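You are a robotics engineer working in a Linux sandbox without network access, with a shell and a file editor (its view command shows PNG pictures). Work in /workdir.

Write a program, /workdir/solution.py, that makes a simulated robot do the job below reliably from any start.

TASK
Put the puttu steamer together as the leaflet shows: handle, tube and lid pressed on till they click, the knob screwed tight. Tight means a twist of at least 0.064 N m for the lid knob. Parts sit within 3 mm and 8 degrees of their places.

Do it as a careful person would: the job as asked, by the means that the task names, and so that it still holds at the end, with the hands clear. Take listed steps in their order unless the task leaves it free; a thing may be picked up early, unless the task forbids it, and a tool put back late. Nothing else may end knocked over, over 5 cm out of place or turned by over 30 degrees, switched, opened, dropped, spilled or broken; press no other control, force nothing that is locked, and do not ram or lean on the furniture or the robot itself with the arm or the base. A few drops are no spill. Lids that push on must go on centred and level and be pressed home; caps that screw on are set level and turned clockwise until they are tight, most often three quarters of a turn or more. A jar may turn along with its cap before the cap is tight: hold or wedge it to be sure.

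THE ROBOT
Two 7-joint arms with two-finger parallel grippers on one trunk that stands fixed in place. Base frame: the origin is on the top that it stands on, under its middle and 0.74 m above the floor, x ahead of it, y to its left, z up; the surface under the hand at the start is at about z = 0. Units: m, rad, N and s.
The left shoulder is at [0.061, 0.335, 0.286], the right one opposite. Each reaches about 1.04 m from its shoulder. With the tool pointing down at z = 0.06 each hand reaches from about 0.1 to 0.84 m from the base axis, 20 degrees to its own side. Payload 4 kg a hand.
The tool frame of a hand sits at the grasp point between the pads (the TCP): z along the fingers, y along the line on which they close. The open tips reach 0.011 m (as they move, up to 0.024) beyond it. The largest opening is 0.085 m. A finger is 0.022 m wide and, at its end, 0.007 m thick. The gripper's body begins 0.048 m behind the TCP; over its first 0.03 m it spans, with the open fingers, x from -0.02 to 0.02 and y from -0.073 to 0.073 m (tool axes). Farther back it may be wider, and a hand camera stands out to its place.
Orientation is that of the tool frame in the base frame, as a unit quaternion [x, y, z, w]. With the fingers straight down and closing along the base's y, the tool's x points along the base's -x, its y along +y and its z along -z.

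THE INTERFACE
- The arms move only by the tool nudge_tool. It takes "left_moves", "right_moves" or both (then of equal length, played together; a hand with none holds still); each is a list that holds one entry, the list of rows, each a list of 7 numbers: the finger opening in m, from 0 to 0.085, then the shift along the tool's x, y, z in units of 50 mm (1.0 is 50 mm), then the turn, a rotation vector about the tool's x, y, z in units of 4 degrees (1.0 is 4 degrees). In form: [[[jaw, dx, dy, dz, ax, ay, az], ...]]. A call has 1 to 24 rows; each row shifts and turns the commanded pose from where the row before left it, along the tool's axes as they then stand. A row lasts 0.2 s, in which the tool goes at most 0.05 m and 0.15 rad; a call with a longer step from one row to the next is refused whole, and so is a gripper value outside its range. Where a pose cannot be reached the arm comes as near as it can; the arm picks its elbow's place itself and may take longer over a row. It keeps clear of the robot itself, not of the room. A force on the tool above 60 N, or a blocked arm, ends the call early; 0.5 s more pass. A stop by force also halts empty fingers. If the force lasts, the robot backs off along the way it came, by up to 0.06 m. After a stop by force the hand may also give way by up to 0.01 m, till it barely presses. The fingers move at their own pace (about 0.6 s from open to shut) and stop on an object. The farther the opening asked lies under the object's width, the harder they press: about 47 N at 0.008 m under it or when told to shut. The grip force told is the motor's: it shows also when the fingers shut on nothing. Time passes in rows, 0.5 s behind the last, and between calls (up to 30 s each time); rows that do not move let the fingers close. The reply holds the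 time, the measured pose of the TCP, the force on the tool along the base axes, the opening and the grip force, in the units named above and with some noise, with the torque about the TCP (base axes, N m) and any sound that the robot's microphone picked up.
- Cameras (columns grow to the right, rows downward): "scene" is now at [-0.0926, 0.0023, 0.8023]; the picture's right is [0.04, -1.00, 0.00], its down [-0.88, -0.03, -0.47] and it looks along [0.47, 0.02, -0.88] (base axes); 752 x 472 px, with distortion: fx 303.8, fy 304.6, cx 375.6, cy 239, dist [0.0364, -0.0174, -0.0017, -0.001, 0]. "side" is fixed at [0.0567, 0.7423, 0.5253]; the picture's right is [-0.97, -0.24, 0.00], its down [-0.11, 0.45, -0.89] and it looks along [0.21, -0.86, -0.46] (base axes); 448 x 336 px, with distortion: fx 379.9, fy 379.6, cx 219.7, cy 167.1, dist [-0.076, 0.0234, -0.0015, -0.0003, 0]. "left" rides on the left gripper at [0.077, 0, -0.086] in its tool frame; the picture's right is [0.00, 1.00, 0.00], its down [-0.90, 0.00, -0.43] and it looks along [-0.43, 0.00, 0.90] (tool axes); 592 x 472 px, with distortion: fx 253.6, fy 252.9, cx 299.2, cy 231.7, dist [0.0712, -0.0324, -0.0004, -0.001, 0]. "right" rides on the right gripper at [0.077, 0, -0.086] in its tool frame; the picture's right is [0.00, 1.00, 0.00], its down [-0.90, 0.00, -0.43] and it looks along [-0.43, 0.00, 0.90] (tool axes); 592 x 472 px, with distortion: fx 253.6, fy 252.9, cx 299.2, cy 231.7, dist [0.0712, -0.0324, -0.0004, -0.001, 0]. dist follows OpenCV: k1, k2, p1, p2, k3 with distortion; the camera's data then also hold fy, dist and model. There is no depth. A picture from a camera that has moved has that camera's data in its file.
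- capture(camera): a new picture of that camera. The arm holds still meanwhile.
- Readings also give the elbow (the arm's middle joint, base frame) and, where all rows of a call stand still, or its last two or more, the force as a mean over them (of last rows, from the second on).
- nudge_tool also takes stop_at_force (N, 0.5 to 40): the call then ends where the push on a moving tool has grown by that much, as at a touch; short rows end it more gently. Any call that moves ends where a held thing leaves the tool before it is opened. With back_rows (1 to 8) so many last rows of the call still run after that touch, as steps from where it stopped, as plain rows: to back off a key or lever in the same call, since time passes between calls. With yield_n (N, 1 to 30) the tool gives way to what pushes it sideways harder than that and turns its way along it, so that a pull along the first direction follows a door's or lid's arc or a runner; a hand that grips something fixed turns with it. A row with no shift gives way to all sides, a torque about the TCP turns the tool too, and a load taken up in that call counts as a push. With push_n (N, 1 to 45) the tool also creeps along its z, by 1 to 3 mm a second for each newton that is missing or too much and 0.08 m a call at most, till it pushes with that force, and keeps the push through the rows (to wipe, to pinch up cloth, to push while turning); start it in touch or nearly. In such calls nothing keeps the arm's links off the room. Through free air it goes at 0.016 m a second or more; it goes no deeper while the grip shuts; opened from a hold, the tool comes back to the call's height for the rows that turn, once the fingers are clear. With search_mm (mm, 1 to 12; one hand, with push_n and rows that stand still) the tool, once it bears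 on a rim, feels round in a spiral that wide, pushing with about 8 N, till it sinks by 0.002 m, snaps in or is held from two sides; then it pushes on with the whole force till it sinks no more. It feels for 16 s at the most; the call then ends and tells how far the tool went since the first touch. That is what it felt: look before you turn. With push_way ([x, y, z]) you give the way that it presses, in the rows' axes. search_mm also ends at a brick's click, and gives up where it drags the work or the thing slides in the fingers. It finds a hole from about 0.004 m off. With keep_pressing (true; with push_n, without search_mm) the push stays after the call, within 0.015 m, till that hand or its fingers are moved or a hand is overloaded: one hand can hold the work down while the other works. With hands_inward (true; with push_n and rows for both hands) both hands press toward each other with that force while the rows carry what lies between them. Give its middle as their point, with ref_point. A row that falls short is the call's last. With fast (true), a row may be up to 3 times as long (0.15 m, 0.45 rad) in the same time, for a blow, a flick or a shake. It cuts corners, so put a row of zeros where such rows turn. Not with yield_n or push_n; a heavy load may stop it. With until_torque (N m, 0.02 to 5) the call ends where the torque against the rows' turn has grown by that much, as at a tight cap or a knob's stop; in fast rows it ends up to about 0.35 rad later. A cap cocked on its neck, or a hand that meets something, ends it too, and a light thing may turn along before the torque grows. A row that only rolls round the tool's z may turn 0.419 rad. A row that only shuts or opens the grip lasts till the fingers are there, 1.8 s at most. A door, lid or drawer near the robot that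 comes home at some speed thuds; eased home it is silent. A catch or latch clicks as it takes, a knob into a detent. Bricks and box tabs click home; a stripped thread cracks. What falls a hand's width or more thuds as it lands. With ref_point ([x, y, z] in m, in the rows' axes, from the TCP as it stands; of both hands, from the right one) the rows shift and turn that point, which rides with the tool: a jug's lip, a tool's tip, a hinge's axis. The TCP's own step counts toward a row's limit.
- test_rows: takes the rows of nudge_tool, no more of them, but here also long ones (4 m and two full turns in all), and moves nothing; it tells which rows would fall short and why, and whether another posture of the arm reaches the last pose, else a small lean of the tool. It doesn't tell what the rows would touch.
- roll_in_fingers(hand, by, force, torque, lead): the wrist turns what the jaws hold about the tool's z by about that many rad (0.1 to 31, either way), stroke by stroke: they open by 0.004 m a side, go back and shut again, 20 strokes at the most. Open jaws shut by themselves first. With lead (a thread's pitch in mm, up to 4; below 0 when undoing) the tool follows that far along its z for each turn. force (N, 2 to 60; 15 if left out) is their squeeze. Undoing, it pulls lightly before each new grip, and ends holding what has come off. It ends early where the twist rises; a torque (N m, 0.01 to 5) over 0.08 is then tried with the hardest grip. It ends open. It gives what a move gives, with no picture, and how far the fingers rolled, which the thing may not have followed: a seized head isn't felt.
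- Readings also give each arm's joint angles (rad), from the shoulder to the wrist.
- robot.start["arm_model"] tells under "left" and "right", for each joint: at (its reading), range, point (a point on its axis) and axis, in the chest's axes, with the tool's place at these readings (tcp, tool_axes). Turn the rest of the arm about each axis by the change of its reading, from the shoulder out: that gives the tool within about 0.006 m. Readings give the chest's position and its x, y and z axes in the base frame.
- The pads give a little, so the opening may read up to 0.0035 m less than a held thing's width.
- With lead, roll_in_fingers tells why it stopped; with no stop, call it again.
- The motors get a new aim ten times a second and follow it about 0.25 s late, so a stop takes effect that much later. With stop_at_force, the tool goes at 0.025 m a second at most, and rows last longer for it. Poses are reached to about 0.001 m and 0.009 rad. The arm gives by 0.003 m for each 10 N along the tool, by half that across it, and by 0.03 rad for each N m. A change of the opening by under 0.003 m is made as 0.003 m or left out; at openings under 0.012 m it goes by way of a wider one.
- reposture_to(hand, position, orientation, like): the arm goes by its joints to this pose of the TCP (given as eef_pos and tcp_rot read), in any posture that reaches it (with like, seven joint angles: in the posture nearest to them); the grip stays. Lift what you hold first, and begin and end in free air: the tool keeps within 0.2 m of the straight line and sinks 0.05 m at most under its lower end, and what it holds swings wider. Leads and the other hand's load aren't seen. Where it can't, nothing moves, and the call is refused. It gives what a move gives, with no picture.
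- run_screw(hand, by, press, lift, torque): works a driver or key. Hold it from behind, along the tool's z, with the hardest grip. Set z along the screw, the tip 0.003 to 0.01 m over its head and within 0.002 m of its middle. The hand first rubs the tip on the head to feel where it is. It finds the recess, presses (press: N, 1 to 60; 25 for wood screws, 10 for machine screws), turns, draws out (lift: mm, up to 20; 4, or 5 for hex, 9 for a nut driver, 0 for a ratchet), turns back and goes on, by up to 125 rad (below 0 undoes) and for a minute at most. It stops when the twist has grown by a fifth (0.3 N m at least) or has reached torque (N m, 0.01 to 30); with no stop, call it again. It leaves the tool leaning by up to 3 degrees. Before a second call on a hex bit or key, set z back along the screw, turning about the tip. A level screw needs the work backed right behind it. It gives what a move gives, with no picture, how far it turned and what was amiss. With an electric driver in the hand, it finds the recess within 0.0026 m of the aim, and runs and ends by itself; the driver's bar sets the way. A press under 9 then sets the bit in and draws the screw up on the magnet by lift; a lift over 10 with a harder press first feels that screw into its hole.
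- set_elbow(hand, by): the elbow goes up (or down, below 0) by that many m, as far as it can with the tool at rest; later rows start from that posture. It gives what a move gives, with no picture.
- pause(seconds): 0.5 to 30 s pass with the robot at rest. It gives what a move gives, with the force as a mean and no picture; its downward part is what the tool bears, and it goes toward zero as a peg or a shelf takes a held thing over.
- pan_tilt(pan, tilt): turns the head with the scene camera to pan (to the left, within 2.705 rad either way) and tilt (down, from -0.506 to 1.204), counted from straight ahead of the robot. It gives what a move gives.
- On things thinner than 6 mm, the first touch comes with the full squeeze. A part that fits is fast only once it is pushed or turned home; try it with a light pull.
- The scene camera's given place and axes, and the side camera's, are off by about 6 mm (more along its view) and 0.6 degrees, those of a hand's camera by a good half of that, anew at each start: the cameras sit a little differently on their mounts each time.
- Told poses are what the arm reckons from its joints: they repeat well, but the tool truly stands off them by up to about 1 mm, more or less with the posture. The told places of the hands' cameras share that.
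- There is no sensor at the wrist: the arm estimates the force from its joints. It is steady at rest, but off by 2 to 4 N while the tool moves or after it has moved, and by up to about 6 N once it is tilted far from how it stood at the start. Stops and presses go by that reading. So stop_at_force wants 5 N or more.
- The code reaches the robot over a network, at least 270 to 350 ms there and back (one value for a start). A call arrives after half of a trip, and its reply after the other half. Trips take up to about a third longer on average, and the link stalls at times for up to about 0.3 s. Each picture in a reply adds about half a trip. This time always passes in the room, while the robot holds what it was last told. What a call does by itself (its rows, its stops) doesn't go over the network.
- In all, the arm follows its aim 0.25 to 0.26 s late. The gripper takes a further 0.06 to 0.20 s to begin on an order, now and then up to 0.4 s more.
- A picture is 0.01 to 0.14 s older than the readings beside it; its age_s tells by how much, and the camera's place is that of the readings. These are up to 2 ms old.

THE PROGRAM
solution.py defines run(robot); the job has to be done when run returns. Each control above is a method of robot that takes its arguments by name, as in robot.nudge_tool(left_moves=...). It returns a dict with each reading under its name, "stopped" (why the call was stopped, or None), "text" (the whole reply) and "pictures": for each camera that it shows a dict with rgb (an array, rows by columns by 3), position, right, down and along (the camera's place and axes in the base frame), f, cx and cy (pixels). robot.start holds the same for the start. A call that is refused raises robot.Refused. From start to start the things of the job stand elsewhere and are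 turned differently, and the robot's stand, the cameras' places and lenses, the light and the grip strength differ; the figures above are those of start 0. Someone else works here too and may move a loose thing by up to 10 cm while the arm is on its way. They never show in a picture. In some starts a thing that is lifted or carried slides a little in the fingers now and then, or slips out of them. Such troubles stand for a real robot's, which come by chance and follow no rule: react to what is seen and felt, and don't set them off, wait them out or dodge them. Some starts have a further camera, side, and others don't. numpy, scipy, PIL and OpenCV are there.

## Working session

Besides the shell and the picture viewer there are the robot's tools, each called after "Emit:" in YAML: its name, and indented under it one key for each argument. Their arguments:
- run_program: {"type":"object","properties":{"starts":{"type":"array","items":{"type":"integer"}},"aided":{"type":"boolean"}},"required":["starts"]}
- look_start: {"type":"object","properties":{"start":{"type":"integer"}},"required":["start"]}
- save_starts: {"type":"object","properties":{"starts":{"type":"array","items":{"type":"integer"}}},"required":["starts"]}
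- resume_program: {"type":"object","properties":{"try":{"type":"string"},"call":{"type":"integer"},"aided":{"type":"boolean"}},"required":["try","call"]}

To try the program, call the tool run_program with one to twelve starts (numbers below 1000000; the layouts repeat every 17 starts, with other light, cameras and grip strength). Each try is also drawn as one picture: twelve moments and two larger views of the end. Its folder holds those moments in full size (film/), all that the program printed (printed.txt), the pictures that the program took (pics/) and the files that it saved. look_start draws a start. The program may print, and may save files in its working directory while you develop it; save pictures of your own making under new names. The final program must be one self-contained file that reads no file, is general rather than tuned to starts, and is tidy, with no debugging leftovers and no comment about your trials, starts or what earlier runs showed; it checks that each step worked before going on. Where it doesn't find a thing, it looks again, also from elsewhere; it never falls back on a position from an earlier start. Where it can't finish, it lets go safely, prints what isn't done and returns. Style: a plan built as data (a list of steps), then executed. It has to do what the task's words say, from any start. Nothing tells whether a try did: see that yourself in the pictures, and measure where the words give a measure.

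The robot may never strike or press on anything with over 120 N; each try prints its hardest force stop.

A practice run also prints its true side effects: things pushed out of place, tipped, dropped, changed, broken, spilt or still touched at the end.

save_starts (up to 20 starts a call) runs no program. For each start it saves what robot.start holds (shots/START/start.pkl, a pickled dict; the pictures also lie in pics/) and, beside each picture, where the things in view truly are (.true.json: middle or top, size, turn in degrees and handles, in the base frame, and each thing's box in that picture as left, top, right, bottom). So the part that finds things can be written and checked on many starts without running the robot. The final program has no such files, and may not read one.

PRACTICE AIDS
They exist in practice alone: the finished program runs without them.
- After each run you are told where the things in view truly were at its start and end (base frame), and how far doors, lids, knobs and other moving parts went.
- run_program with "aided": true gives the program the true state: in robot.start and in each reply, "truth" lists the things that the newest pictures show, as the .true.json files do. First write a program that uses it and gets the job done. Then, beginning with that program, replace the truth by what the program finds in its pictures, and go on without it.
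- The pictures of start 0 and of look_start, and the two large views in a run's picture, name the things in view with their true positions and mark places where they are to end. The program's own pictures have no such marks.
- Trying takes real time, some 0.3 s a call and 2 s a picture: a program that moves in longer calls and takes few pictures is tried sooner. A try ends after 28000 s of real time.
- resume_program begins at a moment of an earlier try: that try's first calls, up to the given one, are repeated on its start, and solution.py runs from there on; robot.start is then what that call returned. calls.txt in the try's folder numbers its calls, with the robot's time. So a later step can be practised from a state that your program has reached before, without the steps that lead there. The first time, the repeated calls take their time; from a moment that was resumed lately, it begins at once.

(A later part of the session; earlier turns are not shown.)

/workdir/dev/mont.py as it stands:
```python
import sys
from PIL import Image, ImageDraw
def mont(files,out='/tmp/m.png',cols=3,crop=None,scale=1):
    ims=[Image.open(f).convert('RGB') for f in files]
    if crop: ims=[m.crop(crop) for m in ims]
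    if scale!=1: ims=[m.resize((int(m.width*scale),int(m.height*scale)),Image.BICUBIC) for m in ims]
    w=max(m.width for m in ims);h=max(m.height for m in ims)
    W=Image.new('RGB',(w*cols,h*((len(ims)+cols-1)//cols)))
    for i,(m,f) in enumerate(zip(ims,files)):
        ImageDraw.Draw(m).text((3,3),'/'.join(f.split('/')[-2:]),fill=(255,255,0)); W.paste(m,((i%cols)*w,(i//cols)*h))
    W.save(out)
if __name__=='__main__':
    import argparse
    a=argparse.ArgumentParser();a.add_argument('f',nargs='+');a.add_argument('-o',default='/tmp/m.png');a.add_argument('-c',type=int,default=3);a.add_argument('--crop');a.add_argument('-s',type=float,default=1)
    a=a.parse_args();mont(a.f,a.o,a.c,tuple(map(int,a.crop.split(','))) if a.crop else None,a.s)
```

View /tmp/m0.png

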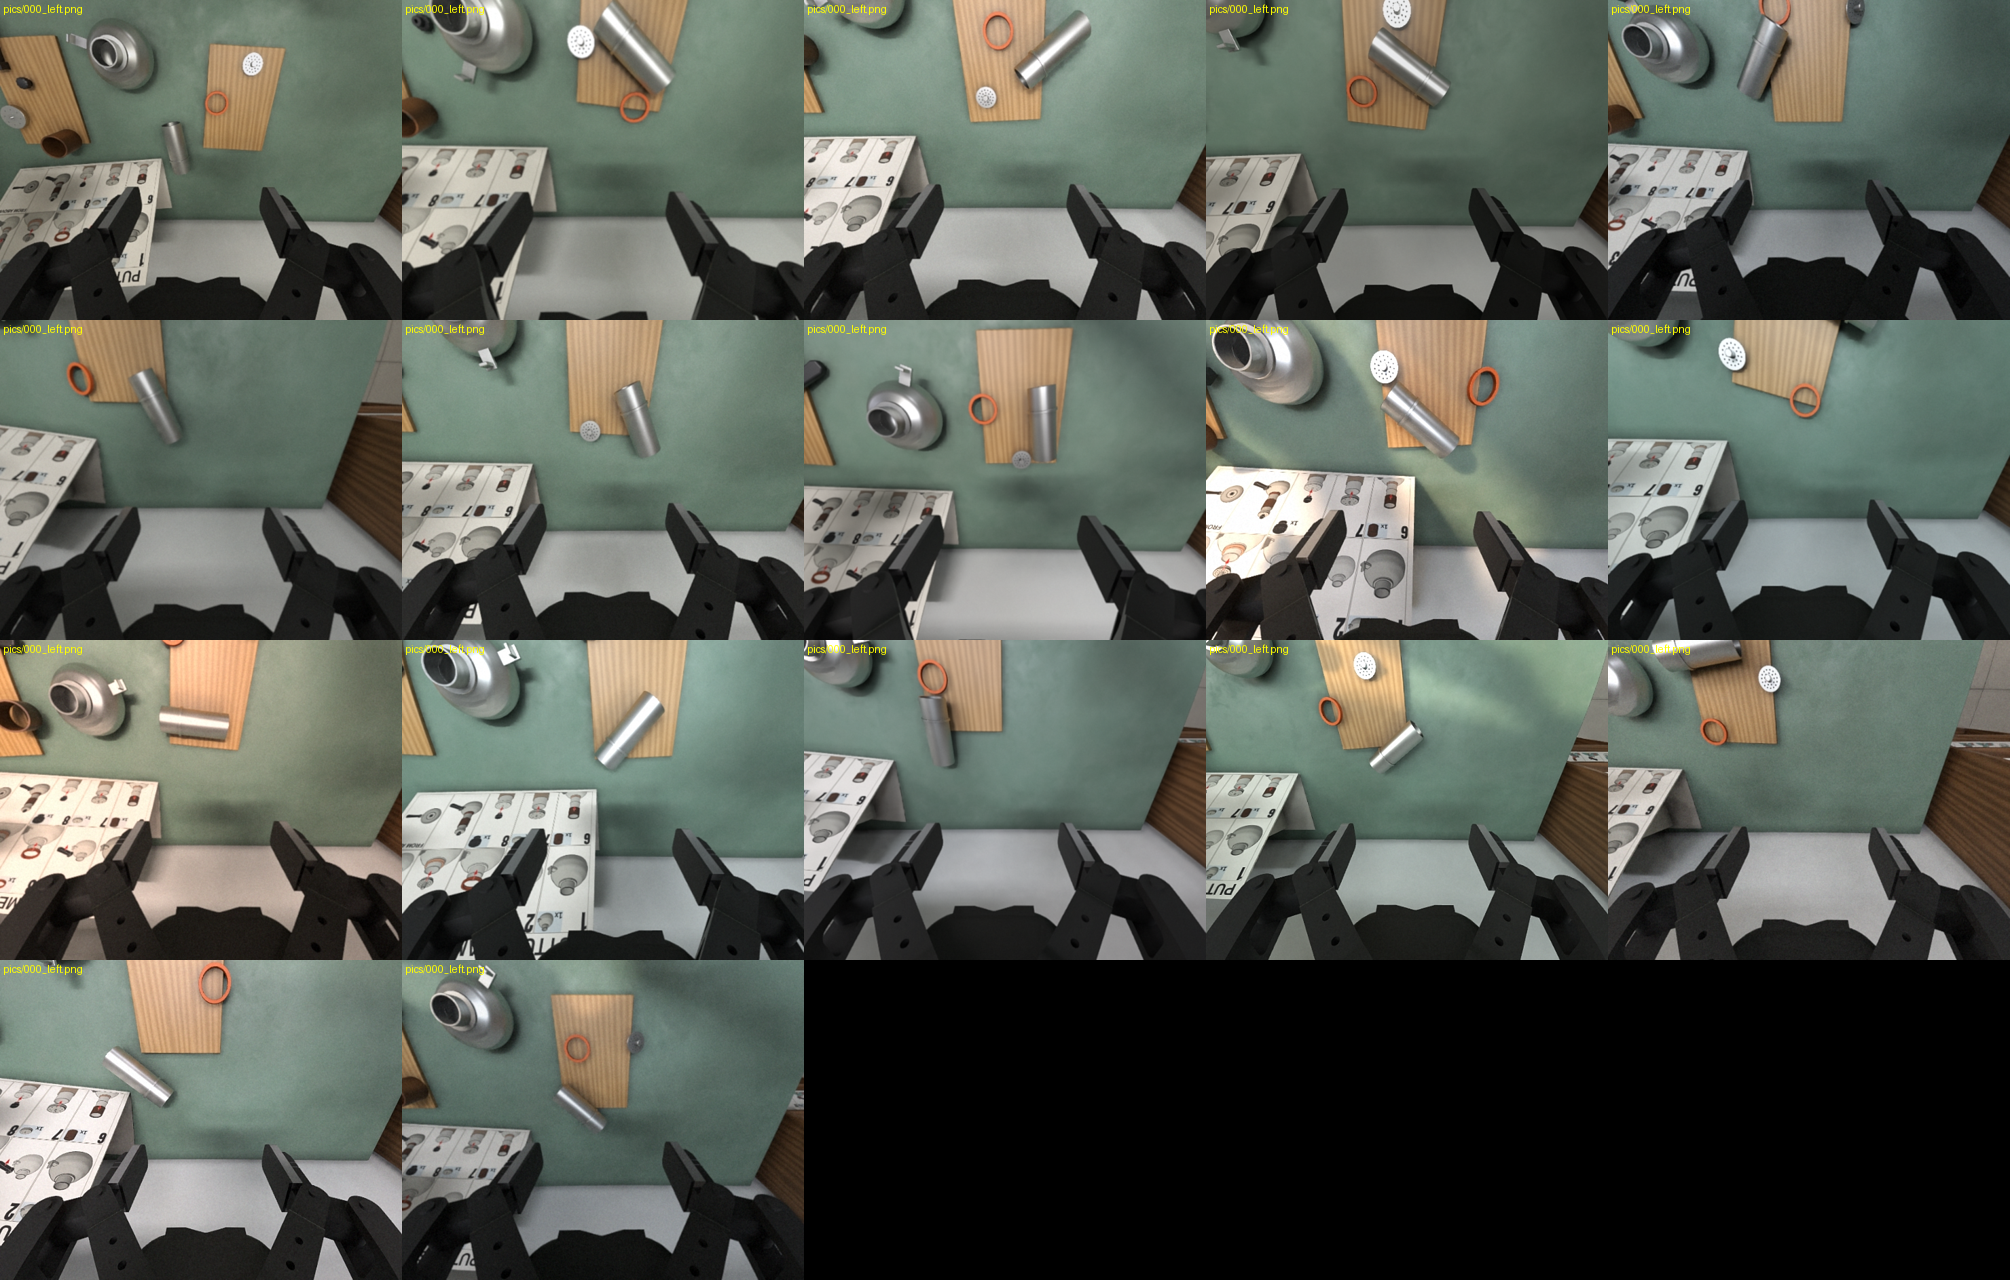

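```bash
cd /workdir; mkdir -p src; cat > src/a_head.py <<'EOF'
import itertools
from collections import namedtuple

import cv2
import numpy as np
from scipy.spatial.transform import Rotation

MM = 0.001
DEG = np.pi / 180
X, Y, Z = np.eye(3)
HANDS = ("left", "right")


# ---------------------------------------------------------------- rigid poses

def unit(v):
    v = np.asarray(v, float)
    return v / np.maximum(np.linalg.norm(v, axis=-1, keepdims=True), 1e-12)


def pose(p=(0, 0, 0), R=None):
    T = np.eye(4)
    T[:3, 3] = p
    if R is not None:
        T[:3, :3] = R
    return T


def rotation(rotvec):
    return cv2.Rodrigues(np.asarray(rotvec, float).reshape(3, 1))[0]


def rotvec(R):
    return Rotation.from_matrix(R[:3, :3]).as_rotvec()


def turn(axis, angle):
    return pose(R=rotation(np.asarray(axis, float) * angle))


def twist(v):
    """The pose of a small motion: three shifts, then a rotation vector."""
    return pose(v[:3], rotation(v[3:6]))


def untwist(T):
    return np.r_[T[:3, 3], rotvec(T)]


def inverse(T):
    return pose(-T[:3, :3].T @ T[:3, 3], T[:3, :3].T)


def apply(T, points):
    return np.asarray(points) @ T[:3, :3].T + T[:3, 3]


def shifted(T, d):
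    return pose(T[:3, 3] + d, T[:3, :3])


def angle_between(a, b):
    return np.arccos(np.clip(np.sum(unit(a) * unit(b), axis=-1), -1, 1))


def swing(a, b):
    """The least rotation that takes direction a to direction b."""
    axis = np.cross(a, b)
    if np.linalg.norm(axis) < 1e-9:
        axis = np.cross(a, X if abs(unit(a)[0]) < 0.9 else Y)
    return rotation(unit(axis) * angle_between(a, b))


def frame(z, x):
    """Axes whose z is given and whose x is as near to the given x as can be."""
    z = unit(z)
    y = unit(np.cross(z, x))
    return np.column_stack([np.cross(y, z), y, z])


def heading(angle):
    return np.array([np.cos(angle), np.sin(angle), 0.0])


def gap(A, B):
    """The distance and the angle between two poses."""
    return np.linalg.norm(A[:3, 3] - B[:3, 3]), np.linalg.norm(rotvec(A[:3, :3].T @ B[:3, :3]))


def between(A, B, s):
    R = A[:3, :3] @ rotation(s * rotvec(A[:3, :3].T @ B[:3, :3]))
    return pose((1 - s) * A[:3, 3] + s * B[:3, 3], R)
EOF
cat > dev/meas.py <<'EOF'
import sys,pickle,glob,json
exec(open('/workdir/src/a_head.py').read())
np.set_printoptions(precision=2,suppress=True,linewidth=200)
from scipy.optimize import least_squares
class V:
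    def __init__(s,pic,cam,name=''):
        s.cam=cam;s.name=name;s.rgb=pic['rgb'];s.T0=pose(pic['position'],np.column_stack([pic['right'],pic['down'],pic['along']]))
        u,_,vt=np.linalg.svd(s.T0[:3,:3]);s.T0[:3,:3]=u@vt;s.T=s.T0
        s.f=np.array([pic['f'],pic['fy']]);s.c=np.array([pic['cx'],pic['cy']]);s.d=pic['dist']
        s.im=cv2.GaussianBlur(s.rgb.astype(np.float32),(0,0),0.6)
    def proj(s,P,T=None):
        q=apply(inverse(s.T if T is None else T),P);x=q[...,0]/q[...,2];y=q[...,1]/q[...,2];r=x*x+y*y;k1,k2,p1,p2,k3=s.d
        g=1+k1*r+k2*r*r
        return np.stack([x*g+2*p1*x*y+p2*(r+2*x*x),y*g+p1*(r+2*y*y)+2*p2*x*y],-1)*s.f+s.c
    def ray(s,uv):
        K=np.array([[s.f[0],0,s.c[0]],[0,s.f[1],s.c[1]],[0,0,1]])
        n=cv2.undistortPoints(np.array(uv,float).reshape(-1,1,2),K,np.array(s.d,float)).reshape(-1,2)
        return unit(np.c_[n,np.ones(len(n))]@s.T[:3,:3].T)
def load(f):
    r=pickle.load(open(f,'rb'));(c,p),=r['pictures'].items();return V(p,c,f.split('/')[-1][:-4])
EOF
cat > /tmp/ba.py <<'EOF'
exec(open('/workdir/dev/meas.py').read())
# bundle adjustment of the mounts from natural features
from scipy.sparse import lil_matrix
vs=[load(f) for f in sorted(glob.glob('/workdir/runs/003_start0/*.pkl')+glob.glob('/workdir/runs/002_start0/*.pkl'))]
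sift=cv2.SIFT_create(contrastThreshold=0.012)
for v in vs:
    g=cv2.cvtColor(v.rgb,cv2.COLOR_RGB2GRAY);m=np.ones_like(g);m[275:]=0
    k,d=sift.detectAndCompute(g,m);v.k=np.array([a.pt for a in k])-0.25;v.ds=d;v.r=v.ray(v.k)
M=[]
for i,j in itertools.combinations(range(len(vs)),2):
    a,b=vs[i],vs[j]
    base=b.T[:3,3]-a.T[:3,3]
    if np.linalg.norm(base)<0.02: continue
    m=cv2.BFMatcher().knnMatch(a.ds,b.ds,k=2)
    m=np.array([(x.queryIdx,x.trainIdx) for x,y in m if x.distance<0.7*y.distance])
    if len(m)<5: continue
    ra,rb=a.r[m[:,0]],b.r[m[:,1]];n=np.cross(ra,rb);e=unit(n)@base
    ok=(abs(e)<0.010)&(np.linalg.norm(n,axis=1)>0.1)
    if ok.sum()>=5:
        ii=np.flatnonzero(ok)[:60];M.append((i,j,ra[ii]@a.T[:3,:3],rb[ii]@b.T[:3,:3]))
print(len(M),sum(len(m[2]) for m in M))
def res(x):
    Ts=[v.T0@twist(x[:6]*1e-3 if v.cam=='left' else x[6:12]*1e-3)@twist(x[12+6*k:18+6*k]*1e-3) for k,v in enumerate(vs)]
    o=[]
    for i,j,ra,rb in M:
        A,B=Ts[i],Ts[j];ra=ra@A[:3,:3].T;rb=rb@B[:3,:3].T;t=unit(B[:3,3]-A[:3,3]);na=np.cross(t,ra);nb=np.cross(t,rb)
        e=np.sum(na*rb,1)/np.sqrt(np.sum(na**2+nb**2,1))*253/0.3
        o.append(np.sign(e)*np.sqrt(2*np.log1p(e*e/2)))
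    return np.concatenate(o+[x[:12]/np.tile([4,4,4,8,8,8],2),x[12:]/np.tile([.3,.3,.3,.7,.7,.7],len(vs))])
r=least_squares(res,np.zeros(12+6*len(vs)),max_nfev=25)
C=np.linalg.inv(r.jac.T@r.jac)
print(r.x[:12],np.sqrt(np.diag(C))[:12],np.median(abs(r.fun)));print(r.x[12:].reshape(-1,6).std(0))
pickle.dump(r.x[:12],open('/tmp/mount0.pkl','wb'))
EOF
python3 /tmp/ba.py; cd runs/003_start0; python3 ../../dev/mont.py tube*.png ring1.png ring2.png -c 3 --crop 130,100,470,350 -s 2 -o /tmp/m1.png
```

```text
121 2451
[ 2.42 -1.05  0.48 -2.95 -2.24 -2.13  0.9  -1.05  0.08  8.26 -0.12  1.38] [0.3  0.26 0.68 1.05 1.3  1.27 0.16 0.17 0.21 0.55 0.54 0.45] 0.4332413360275705
[0.17 0.17 0.15 0.23 0.26 0.18]
```

View /tmp/m1.png

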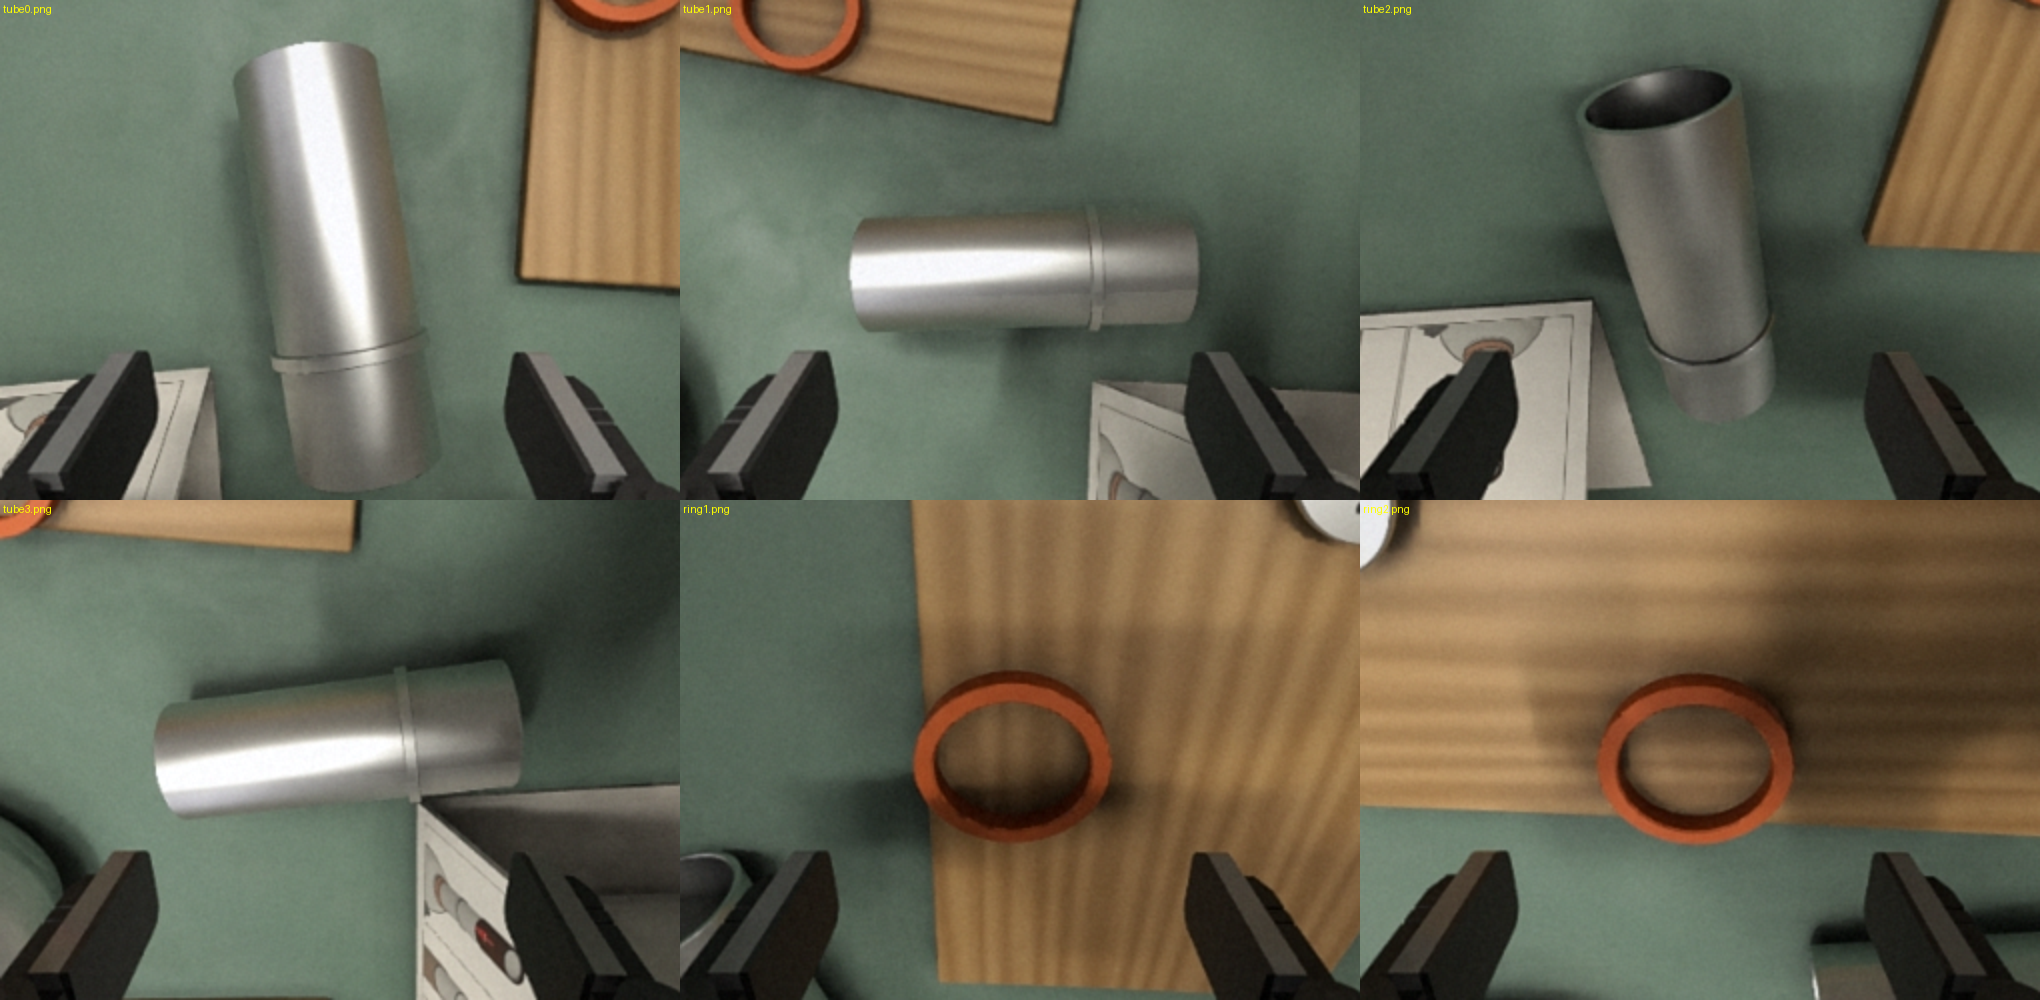

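```bash
cd /workdir; cat > src/b_solids.py <<'EOF'


# ---------------------------------------------------------------- solids

class Outline:
    """A plane figure (loops of corners, in m, solid on their left) with its signed distance."""

    CELL = 0.25 * MM
    RIM = 12 * MM

    def __init__(self, *loops):
        self.loops = [np.asarray(loop, float) for loop in loops]
        self.table = None

    def distance(self, q):
        if self.table is None:
            corners = np.vstack(self.loops)
            self.low, self.high = corners.min(0) - self.RIM, corners.max(0) + self.RIM
            size = np.ceil((self.high - self.low) / self.CELL).astype(int) + 2
            solid = np.zeros(size[::-1], np.uint8)
            cv2.fillPoly(solid, [np.round((loop - self.low) / self.CELL * 16).astype(np.int32)
                                 for loop in self.loops], 1, shift=4)
            outside, inside = (cv2.distanceTransform(m, cv2.DIST_L2, cv2.DIST_MASK_PRECISE)
                               for m in (1 - solid, solid))
            self.table = np.where(solid, 1 - inside, outside) * self.CELL
        near = np.clip(q, self.low, self.high)
        cell = ((near - self.low) / self.CELL + 0.5).astype(int)
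        return self.table[cell[..., 1], cell[..., 0]] + np.linalg.norm(q - near, axis=-1)


def outward(a, b):
    d = unit(b - a)
    return np.stack([d[..., 1], -d[..., 0]], -1)


class Lathe:
    """A solid of revolution about z, from the (radius, height) corners of its section in mm."""

    def __init__(self, section):
        self.a = np.array(section, float) * MM
        self.b = np.roll(self.a, -1, 0)
        self.normal = outward(self.a, self.b)
        self.outline = Outline(np.where(self.a[:, :1] > 0, self.a, self.a - [5 * MM, 0]))

    def distance(self, p):
        return self.outline.distance(np.stack([np.hypot(p[..., 0], p[..., 1]), p[..., 2]], -1))

    def edges(self, eye, pitch):
        """Points, directions and outward normals of the rims, and of the outline seen from eye."""
        out = []
        before = np.roll(self.normal, 1, 0)
        sharp = np.sum(before * self.normal, 1) < np.cos(28 * DEG)
        for k, ((r, z), end, n) in enumerate(zip(self.a, self.b, self.normal)):
            if r > 0 and sharp[k]:
                a = np.linspace(0, 2 * np.pi, max(12, int(2 * np.pi * r / pitch)), endpoint=False)
                out.append(self.ring(a, r, z, unit(n + before[k]), None))
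            if min(r, end[0]) > 0 and n[0] > 0.1:
                count = int(np.ceil(np.hypot(*(end - (r, z))) / pitch))
                s = (np.arange(count) + 0.5) / count
                rs, zs = r + s * (end[0] - r), z + s * (end[1] - z)
                c = (n[0] * rs - n[1] * (eye[2] - zs)) / (n[0] * max(np.hypot(*eye[:2]), 1e-6))
                ok = abs(c) < 0.98
                for side in (-1, 1):
                    a = np.arctan2(eye[1], eye[0]) + side * np.arccos(c[ok])
                    out.append(self.ring(a, rs[ok], zs[ok], n, (-n[1], n[0])))
        return [np.vstack(column) for column in zip(*out)]

    @staticmethod
    def ring(a, r, z, normal, way):
        c, s, one = np.cos(a), np.sin(a), np.ones_like(a)
        along = (-s, c, 0 * a) if way is None else (way[0] * c, way[0] * s, way[1] * one)
        return [np.column_stack(v) for v in
                ((r * c, r * s, z * one), along, (normal[0] * c, normal[0] * s, normal[1] * one))]

    def skin(self, pitch):
        out = []
        for a, b in zip(self.a, self.b):
            count = int(np.ceil(np.linalg.norm(b - a) / pitch))
            for r, z in a + np.outer(np.arange(count) / count, b - a):
                angle = np.linspace(0, 2 * np.pi, 1 + int(2 * np.pi * r / pitch), endpoint=False)
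                out.append(self.ring(angle, r, z, (0, 0), None)[0])
        return np.vstack(out)


class Prism:
    """A plane figure (loops of corners in mm) drawn out along z between two heights in mm."""

    def __init__(self, loops, low, high):
        self.outline = Outline(*(np.array(loop, float) * MM for loop in loops))
        self.low, self.high = low * MM, high * MM
        self.lines = {}

    def distance(self, p):
        flat = self.outline.distance(p[..., :2])
        tall = np.maximum(self.low - p[..., 2], p[..., 2] - self.high)
        return np.minimum(np.maximum(flat, tall), 0) + np.hypot(np.maximum(flat, 0), np.maximum(tall, 0))

    def edges(self, eye, pitch):
        if pitch not in self.lines:
            out = []
            for loop in self.outline.loops:
                for before, a, b in zip(np.roll(loop, 1, 0), loop, np.roll(loop, -1, 0)):
                    n, m = np.r_[outward(a, b), 0], np.r_[outward(before, a), 0]
                    lines = [(np.r_[a, self.low], np.r_[b, self.low], n - Z),
                             (np.r_[a, self.high], np.r_[b, self.high], n + Z)]
                    if n @ m < 0.5:
                        lines.append((np.r_[a, self.low], np.r_[a, self.high], n + m))
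                    for p, q, normal in lines:
                        count = int(np.ceil(np.linalg.norm(q - p) / pitch))
                        out.append((p + np.outer((np.arange(count) + 0.5) / count, q - p),
                                    np.tile(unit(q - p), (count, 1)), np.tile(unit(normal), (count, 1))))
            self.lines[pitch] = [np.vstack(column) for column in zip(*out)]
        return self.lines[pitch]

    def skin(self, pitch):
        corners = np.vstack(self.outline.loops)
        spans = zip(np.r_[corners.min(0), self.low], np.r_[corners.max(0), self.high])
        grid = np.stack(np.meshgrid(*(np.linspace(a, b, 2 + int((b - a) / pitch)) for a, b in spans)), -1)
        grid = grid.reshape(-1, 3)
        return np.vstack([grid[abs(self.distance(grid)) < 0.5 * MM], self.edges(None, pitch)[0]])


def rectangle(x0, x1, y0, y1):
    return [(x0, y0), (x1, y0), (x1, y1), (x0, y1)]


def block(x0, x1, y0, y1, z0, z1):
    return Prism([rectangle(x0, x1, y0, y1)], z0, z1)


class Shape:
    """A rigid thing made of solids; holes are small round marks (x, y, z, radius in mm) on level faces."""

    def __init__(self, *solids):
        self.solids = solids
        self.skin = np.vstack([s.skin(4 * MM) for s in solids])
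        self.centre = (self.skin.min(0) + self.skin.max(0)) / 2
        self.radius = np.linalg.norm(self.skin - self.centre, axis=1).max()

    def distance(self, p):
        return np.min([s.distance(p) for s in self.solids], 0)

    def edges(self, eye, pitch):
        return [np.vstack(column) for column in zip(*(s.edges(eye, pitch) for s in self.solids))]

    def hides(self, points, eye):
        """Which points have some of this shape between them and the eye (all in its own axes)."""
        way = eye - points
        length = np.linalg.norm(way, axis=1)
        way = way / length[:, None]
        mid = np.sum((self.centre - points) * way, 1)
        room = self.radius ** 2 + 1e-5 - np.sum((self.centre - points) ** 2, 1) + mid ** 2
        half = np.sqrt(np.maximum(room, 0))
        t, end = np.maximum(mid - half, 0), np.minimum(mid + half, length)
        hidden = np.zeros(len(points), bool)
        live = np.flatnonzero((room > 0) & (t < end))
        for step in range(40):
            if not len(live):
                break
            d = self.distance(points[live] + way[live] * t[live, None])
            hidden[live] = d <= 0
            t[live] += np.maximum(d, (0.6 + 0.1 * step) * MM)
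            live = live[(d > 0) & (t[live] < end[live])]
        return hidden
EOF
cat > /tmp/shapes.py <<'EOF'
exec(open('/workdir/dev/meas.py').read())
exec(open('/workdir/src/b_solids.py').read())
from PIL import Image
mount=pickle.load(open('/tmp/mount0.pkl','rb'))*1e-3
def views(pat):
    vs=[load(f) for f in sorted(glob.glob(f'/workdir/runs/003_start0/{pat}.pkl'))]
    for v in vs: v.T=v.T0@twist(mount[:6] if v.cam=='left' else mount[6:])
    return vs
def pot(q):
    body=[(0,0),(q['b0'],0),(q['b1'],6),(q['b2'],14),(q['b3'],24),(q['b4'],34),(q['b5'],44),(q['b6'],54),(q['b7'],64),(q['b8'],72),(q['b9'],78),(q['lr']-2,q['l0']),(q['lr'],q['l0']),(q['lr'],q['l1']),(q['no'],q['l1']),(q['no'],q['top']),(q['ni'],q['top']),(q['ni'],q['nb']),(0,q['nb'])]
    return [Lathe(body),block(q['x0'],q['x1'],-q['w'],q['w'],q['z0'],q['z1']),block(q['t0'],q['t1'],-q['tw'],q['tw'],q['z1'],q['z2'])]
def handle(q):
    return [Prism([rectangle(-q['h0'],q['h1'],-q['hw'],q['hw']),rectangle(-q['sx'],q['sx'],-q['sy'],q['sy'])[::-1]],q['hz0'],q['hz']),
       Prism([[(q['h1'],-q['w0']),(q['x1'],-q['w1']),(q['x2'],-q['w2']),(q['x2'],q['w2']),(q['x1'],q['w1']),(q['h1'],q['w0'])]],q['z0'],q['z1'])]
S=dict(
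 pot=('pot*',pot,dict(b0=42,b1=52,b2=59,b3=63.5,b4=65,b5=64,b6=60.5,b7=53,b8=45,b9=36,l0=82,l1=85,lr=30,no=22.5,ni=19.5,top=112,nb=86,x0=61,x1=88,w=8,z0=51,z1=55,t0=79,t1=84,tw=7,z2=73),(0.2376,-0.027,0),-108,0),
 handle=('handle*',handle,dict(h0=8,h1=8,hw=13,sx=3,sy=7.5,hz0=0,hz=22,w0=9,w1=13,w2=7,x1=92,x2=102,z0=0,z1=17),(0.257,-0.3114,0.01),-178,0),
 ring=('ring*',lambda q:[Lathe([(q['i'],0),(q['o'],0),(q['o'],q['h']),(q['i'],q['h'])])],dict(i=23,o=29,h=9),(0.334,0.18,0.01),0,0),
 sleeve=('sleeve*',lambda q:[Lathe([(q['i'],0),(q['o'],0),(q['o'],q['h']),(q['i'],q['h'])])],dict(i=26.5,o=30,h=58),(0.435,-0.218,0.01),0,0),
 lid=('lid*',lambda q:[Lathe([(26,0),(q['o'],0),(q['o'],q['h']),(q['s'],q['h']),(q['s'],q['t']),(0,q['t']),(0,10),(26,10)])],dict(o=29.5,h=13,s=2.5,t=21),(0.373,-0.331,0.01),0,0),
 disc=('disc*',lambda q:[Lathe([(0,0),(q['i'],0),(q['i'],q['l']),(q['o'],q['l']),(q['o'],q['h']),(q['s'],q['h']),(q['s'],q['t']),(0,q['t'])])],dict(i=18,l=6,o=22.5,h=9,s=6,t=25),(0.249,0.257,0.01),0,0),
 tube=('tube*',lambda q:[Lathe([(q['i'],0),(q['o'],0),(q['o'],q['b0']),(q['b'],q['b0']),(q['b'],q['b1']),(q['o'],q['b1']),(q['o'],q['t']),(q['i'],q['t'])])],dict(i=23,o=26,b=28.5,b0=38,b1=42,t=140),(0.521,0.0887,0.029),-77,91),
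)
def match(v,P,Tn,L):
    uv=v.proj(P);t=unit(v.proj(P+Tn*1e-4)-uv);n=np.c_[-t[:,1],t[:,0]];s=np.arange(-L-1,L+1.01,0.25)
    g=0
    for k in (-1,0,1):
        m=(uv[:,None]+n[:,None]*s[None,:,None]+k*t[:,None]).astype(np.float32);g=g+cv2.remap(v.im,m[...,0],m[...,1],cv2.INTER_CUBIC)/3
    d=np.linalg.norm(g[:,4:]-g[:,:-4],axis=2);s=s[2:-2]
    pk=(d[:,1:-1]>=d[:,:-2])&(d[:,1:-1]>d[:,2:])&(d[:,1:-1]>5);sc=np.where(pk,np.sqrt(d[:,1:-1])*np.exp(-(s[1:-1]/L)**2*2),0);k=sc.argmax(1);i=np.arange(len(k))
    a,b,c=d[i,k],d[i,k+1],d[i,k+2];off=s[k+1]+0.125*(a-c)/np.minimum(a-2*b+c,-1e-6)
    ok=(sc.max(1)>0)&~((uv[:,1]>275)&(abs(uv[:,0]-299)>75))&(uv>3).all(1)&(uv<(588,468)).all(1)
    return uv+n*off[:,None],n,ok,uv
def fit(name,fixed=()):
    pat,mk,q,p,yaw,tilt=S[name];vs=views(pat);T=pose(p)@turn(Z,yaw*DEG)@turn(X,tilt*DEG);keys=[k for k in q if k not in fixed];q0=dict(q);q=dict(q)
    corr=np.zeros((len(vs),6))
    for L in (5,4,3,2.5,2,2,1.5,1.5):
        sh=Shape(*mk(q));J=[];r=[];ov=[]
        sh2=[mk({**q,k:q[k]+1e-4}) for k in keys]
        for iv,v in enumerate(vs):
            C=v.T@twist(corr[iv]);T_=v.T;v.T=C;eye=apply(inverse(T),C[:3,3]);P,D,N=sh.edges(eye,1.5001e-3);vis=~sh.hides(P+N*5e-4,eye)
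            tg,n,ok,uv=match(v,apply(T,P),D@T[:3,:3].T,L);ok&=vis;f=lambda uv:np.sum((uv-tg)*n,1)[ok]
            r0=f(uv);Jv=np.zeros((ok.sum(),len(keys)+6+6*len(vs)))
            for j,s2 in enumerate(sh2):
                P2=np.vstack([s.edges(eye,1.5001e-3)[0] for s in s2])
                if len(P2)==len(P): Jv[:,j]=(f(v.proj(apply(T,P2)))-r0)/1e-4
            for j in range(6):
                Jv[:,len(keys)+j]=(f(v.proj(apply(twist(np.eye(6)[j]*1e-6)@pose(R=T[:3,:3]),P)+T[:3,3]))-r0)/1e-3
                Jv[:,len(keys)+6+6*iv+j]=(f(v.proj(apply(T,P),C@twist(np.eye(6)[j]*1e-6)))-r0)/1e-3
            J.append(Jv);r.append(r0);ov.append((uv,vis,ok));v.T=T_
        J=np.vstack(J);r=np.concatenate(r);dx=np.zeros(J.shape[1])
        pw=np.r_[np.full(len(keys),0.3),1e-2,1e-2,5 if name!='tube' else 1e-2,*([5,5] if name!='tube' else [1e-3]*2),1e-3,np.tile([3,3,3,2,2,2],len(vs))]
        x0=np.r_[[q[k]-q0[k] for k in keys],0,0,(T[2,3]-p[2])*1e3,0,0,0,corr.ravel()*1e3]
        for _ in range(8):
            e=r+J@dx;w=1/(1+(e/(L/4))**2)**2;H=(J.T*w)@J+np.diag(pw**2);dx=-np.linalg.solve(H,(J.T*w)@r+pw**2*x0)
        for j,k in enumerate(keys): q[k]+=dx[j]
        d=dx[len(keys):]*1e-3;T=pose(T[:3,3]+d[:3],rotation(d[3:6])@T[:3,:3]);corr+=d[6:].reshape(-1,6)
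    sd=np.sqrt(np.diag(np.linalg.inv(H)))
    print(name,T[:3,3]*1e3,T[:3,2],np.degrees(np.arctan2(T[1,0],T[0,0])),' '.join(f'{k}={q[k]:.1f}({s:.1f})' for k,s in zip(keys,sd)),'res',np.median(abs(r)))
    out=[]
    for v,(uv,vis,ok) in zip(vs,ov):
        c=(uv[vis].min(0)+uv[vis].max(0))/2;h=max(np.ptp(uv[vis],axis=0))/2+8;k=250/h
        im=cv2.warpAffine(v.rgb,np.array([[k,0,250-k*c[0]],[0,k,250-k*c[1]]]),(500,500),flags=cv2.INTER_CUBIC);im=(255*(im/255)**0.7).astype(np.uint8)
        for u,o in zip(uv[vis],ok[vis]): cv2.circle(im,tuple(np.round((u-c)*k+250).astype(int)),1,(0,255,0) if o else (255,0,0),-1)
        out.append(im)
    return out
o=[]
for n in sys.argv[1:]: o+=fit(n)
while len(o)%4: o.append(o[0]*0)
Image.fromarray(np.vstack([np.hstack(o[i:i+4]) for i in range(0,len(o),4)])).save('/tmp/m.png')
EOF
python3 /tmp/shapes.py ring sleeve lid disc tube; cp /tmp/m.png /tmp/m1.png; python3 /tmp/shapes.py pot handle
```

```text
ring [332.67 179.7   10.19] [-0.  0.  1.] -0.7074441949249268 i=22.9(0.1) o=28.3(0.1) h=8.0(0.2) res 0.2253806646913325
sleeve [ 435.03 -217.87    9.98] [-0.  0.  1.] -0.1613854414348331 i=26.5(0.1) o=29.7(0.1) h=57.9(0.3) res 0.21462511271237886
lid [ 372.75 -330.97    9.98] [-0.  0.  1.] -0.5430300174014357 o=29.0(0.1) h=12.5(0.3) s=2.5(0.1) t=20.8(0.7) res 0.19310057722030533
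disc [248.07 257.54  10.04] [-0.  0.  1.] 1.2244757102976538 i=17.5(0.3) l=10.6(0.6) o=21.6(0.1) h=10.8(0.6) s=5.8(0.1) t=27.8(0.7) res 0.19333791173994885
tube [519.44  84.8   30.32] [-0.99 -0.17 -0.03] -80.44658560470712 i=24.6(0.2) o=25.6(0.1) b=27.5(0.1) b0=37.3(0.2) b1=41.1(0.2) t=136.9(0.3) res 0.2015838995575724
pot [237.5  -27.05  -0.02] [-0.  0.  1.] -108.41343737088448 b0=42.0(3.3) b1=52.0(3.3) b2=59.8(0.3) b3=64.1(0.2) b4=64.5(0.2) b5=62.9(0.2) b6=61.5(0.2) b7=54.4(0.2) b8=48.7(0.1) b9=36.0(3.3) l0=82.2(0.2) l1=87.2(0.1) lr=29.6(0.0) no=22.6(0.1) ni=20.3(0.1) top=111.5(0.1) nb=85.5(0.2) x0=59.1(0.1) x1=87.7(0.1) w=8.8(0.0) z0=52.0(0.2) z1=57.4(0.2) t0=79.3(0.1) t1=84.2(0.1) tw=6.9(0.1) z2=75.2(0.2) res 0.2679691165685558
handle [ 256.55 -311.24    9.99] [-0.  0.  1.] -177.7490423516213 h0=7.9(0.1) h1=7.9(0.1) hw=12.9(0.1) sx=2.9(0.1) sy=7.4(0.1) hz0=-0.8(0.9) hz=21.1(0.7) w0=8.0(0.1) w1=12.1(0.1) w2=7.1(0.3) x1=92.8(0.6) x2=101.0(0.4) z0=0.2(0.8) z1=15.4(0.7) res 0.19889060035345668
```

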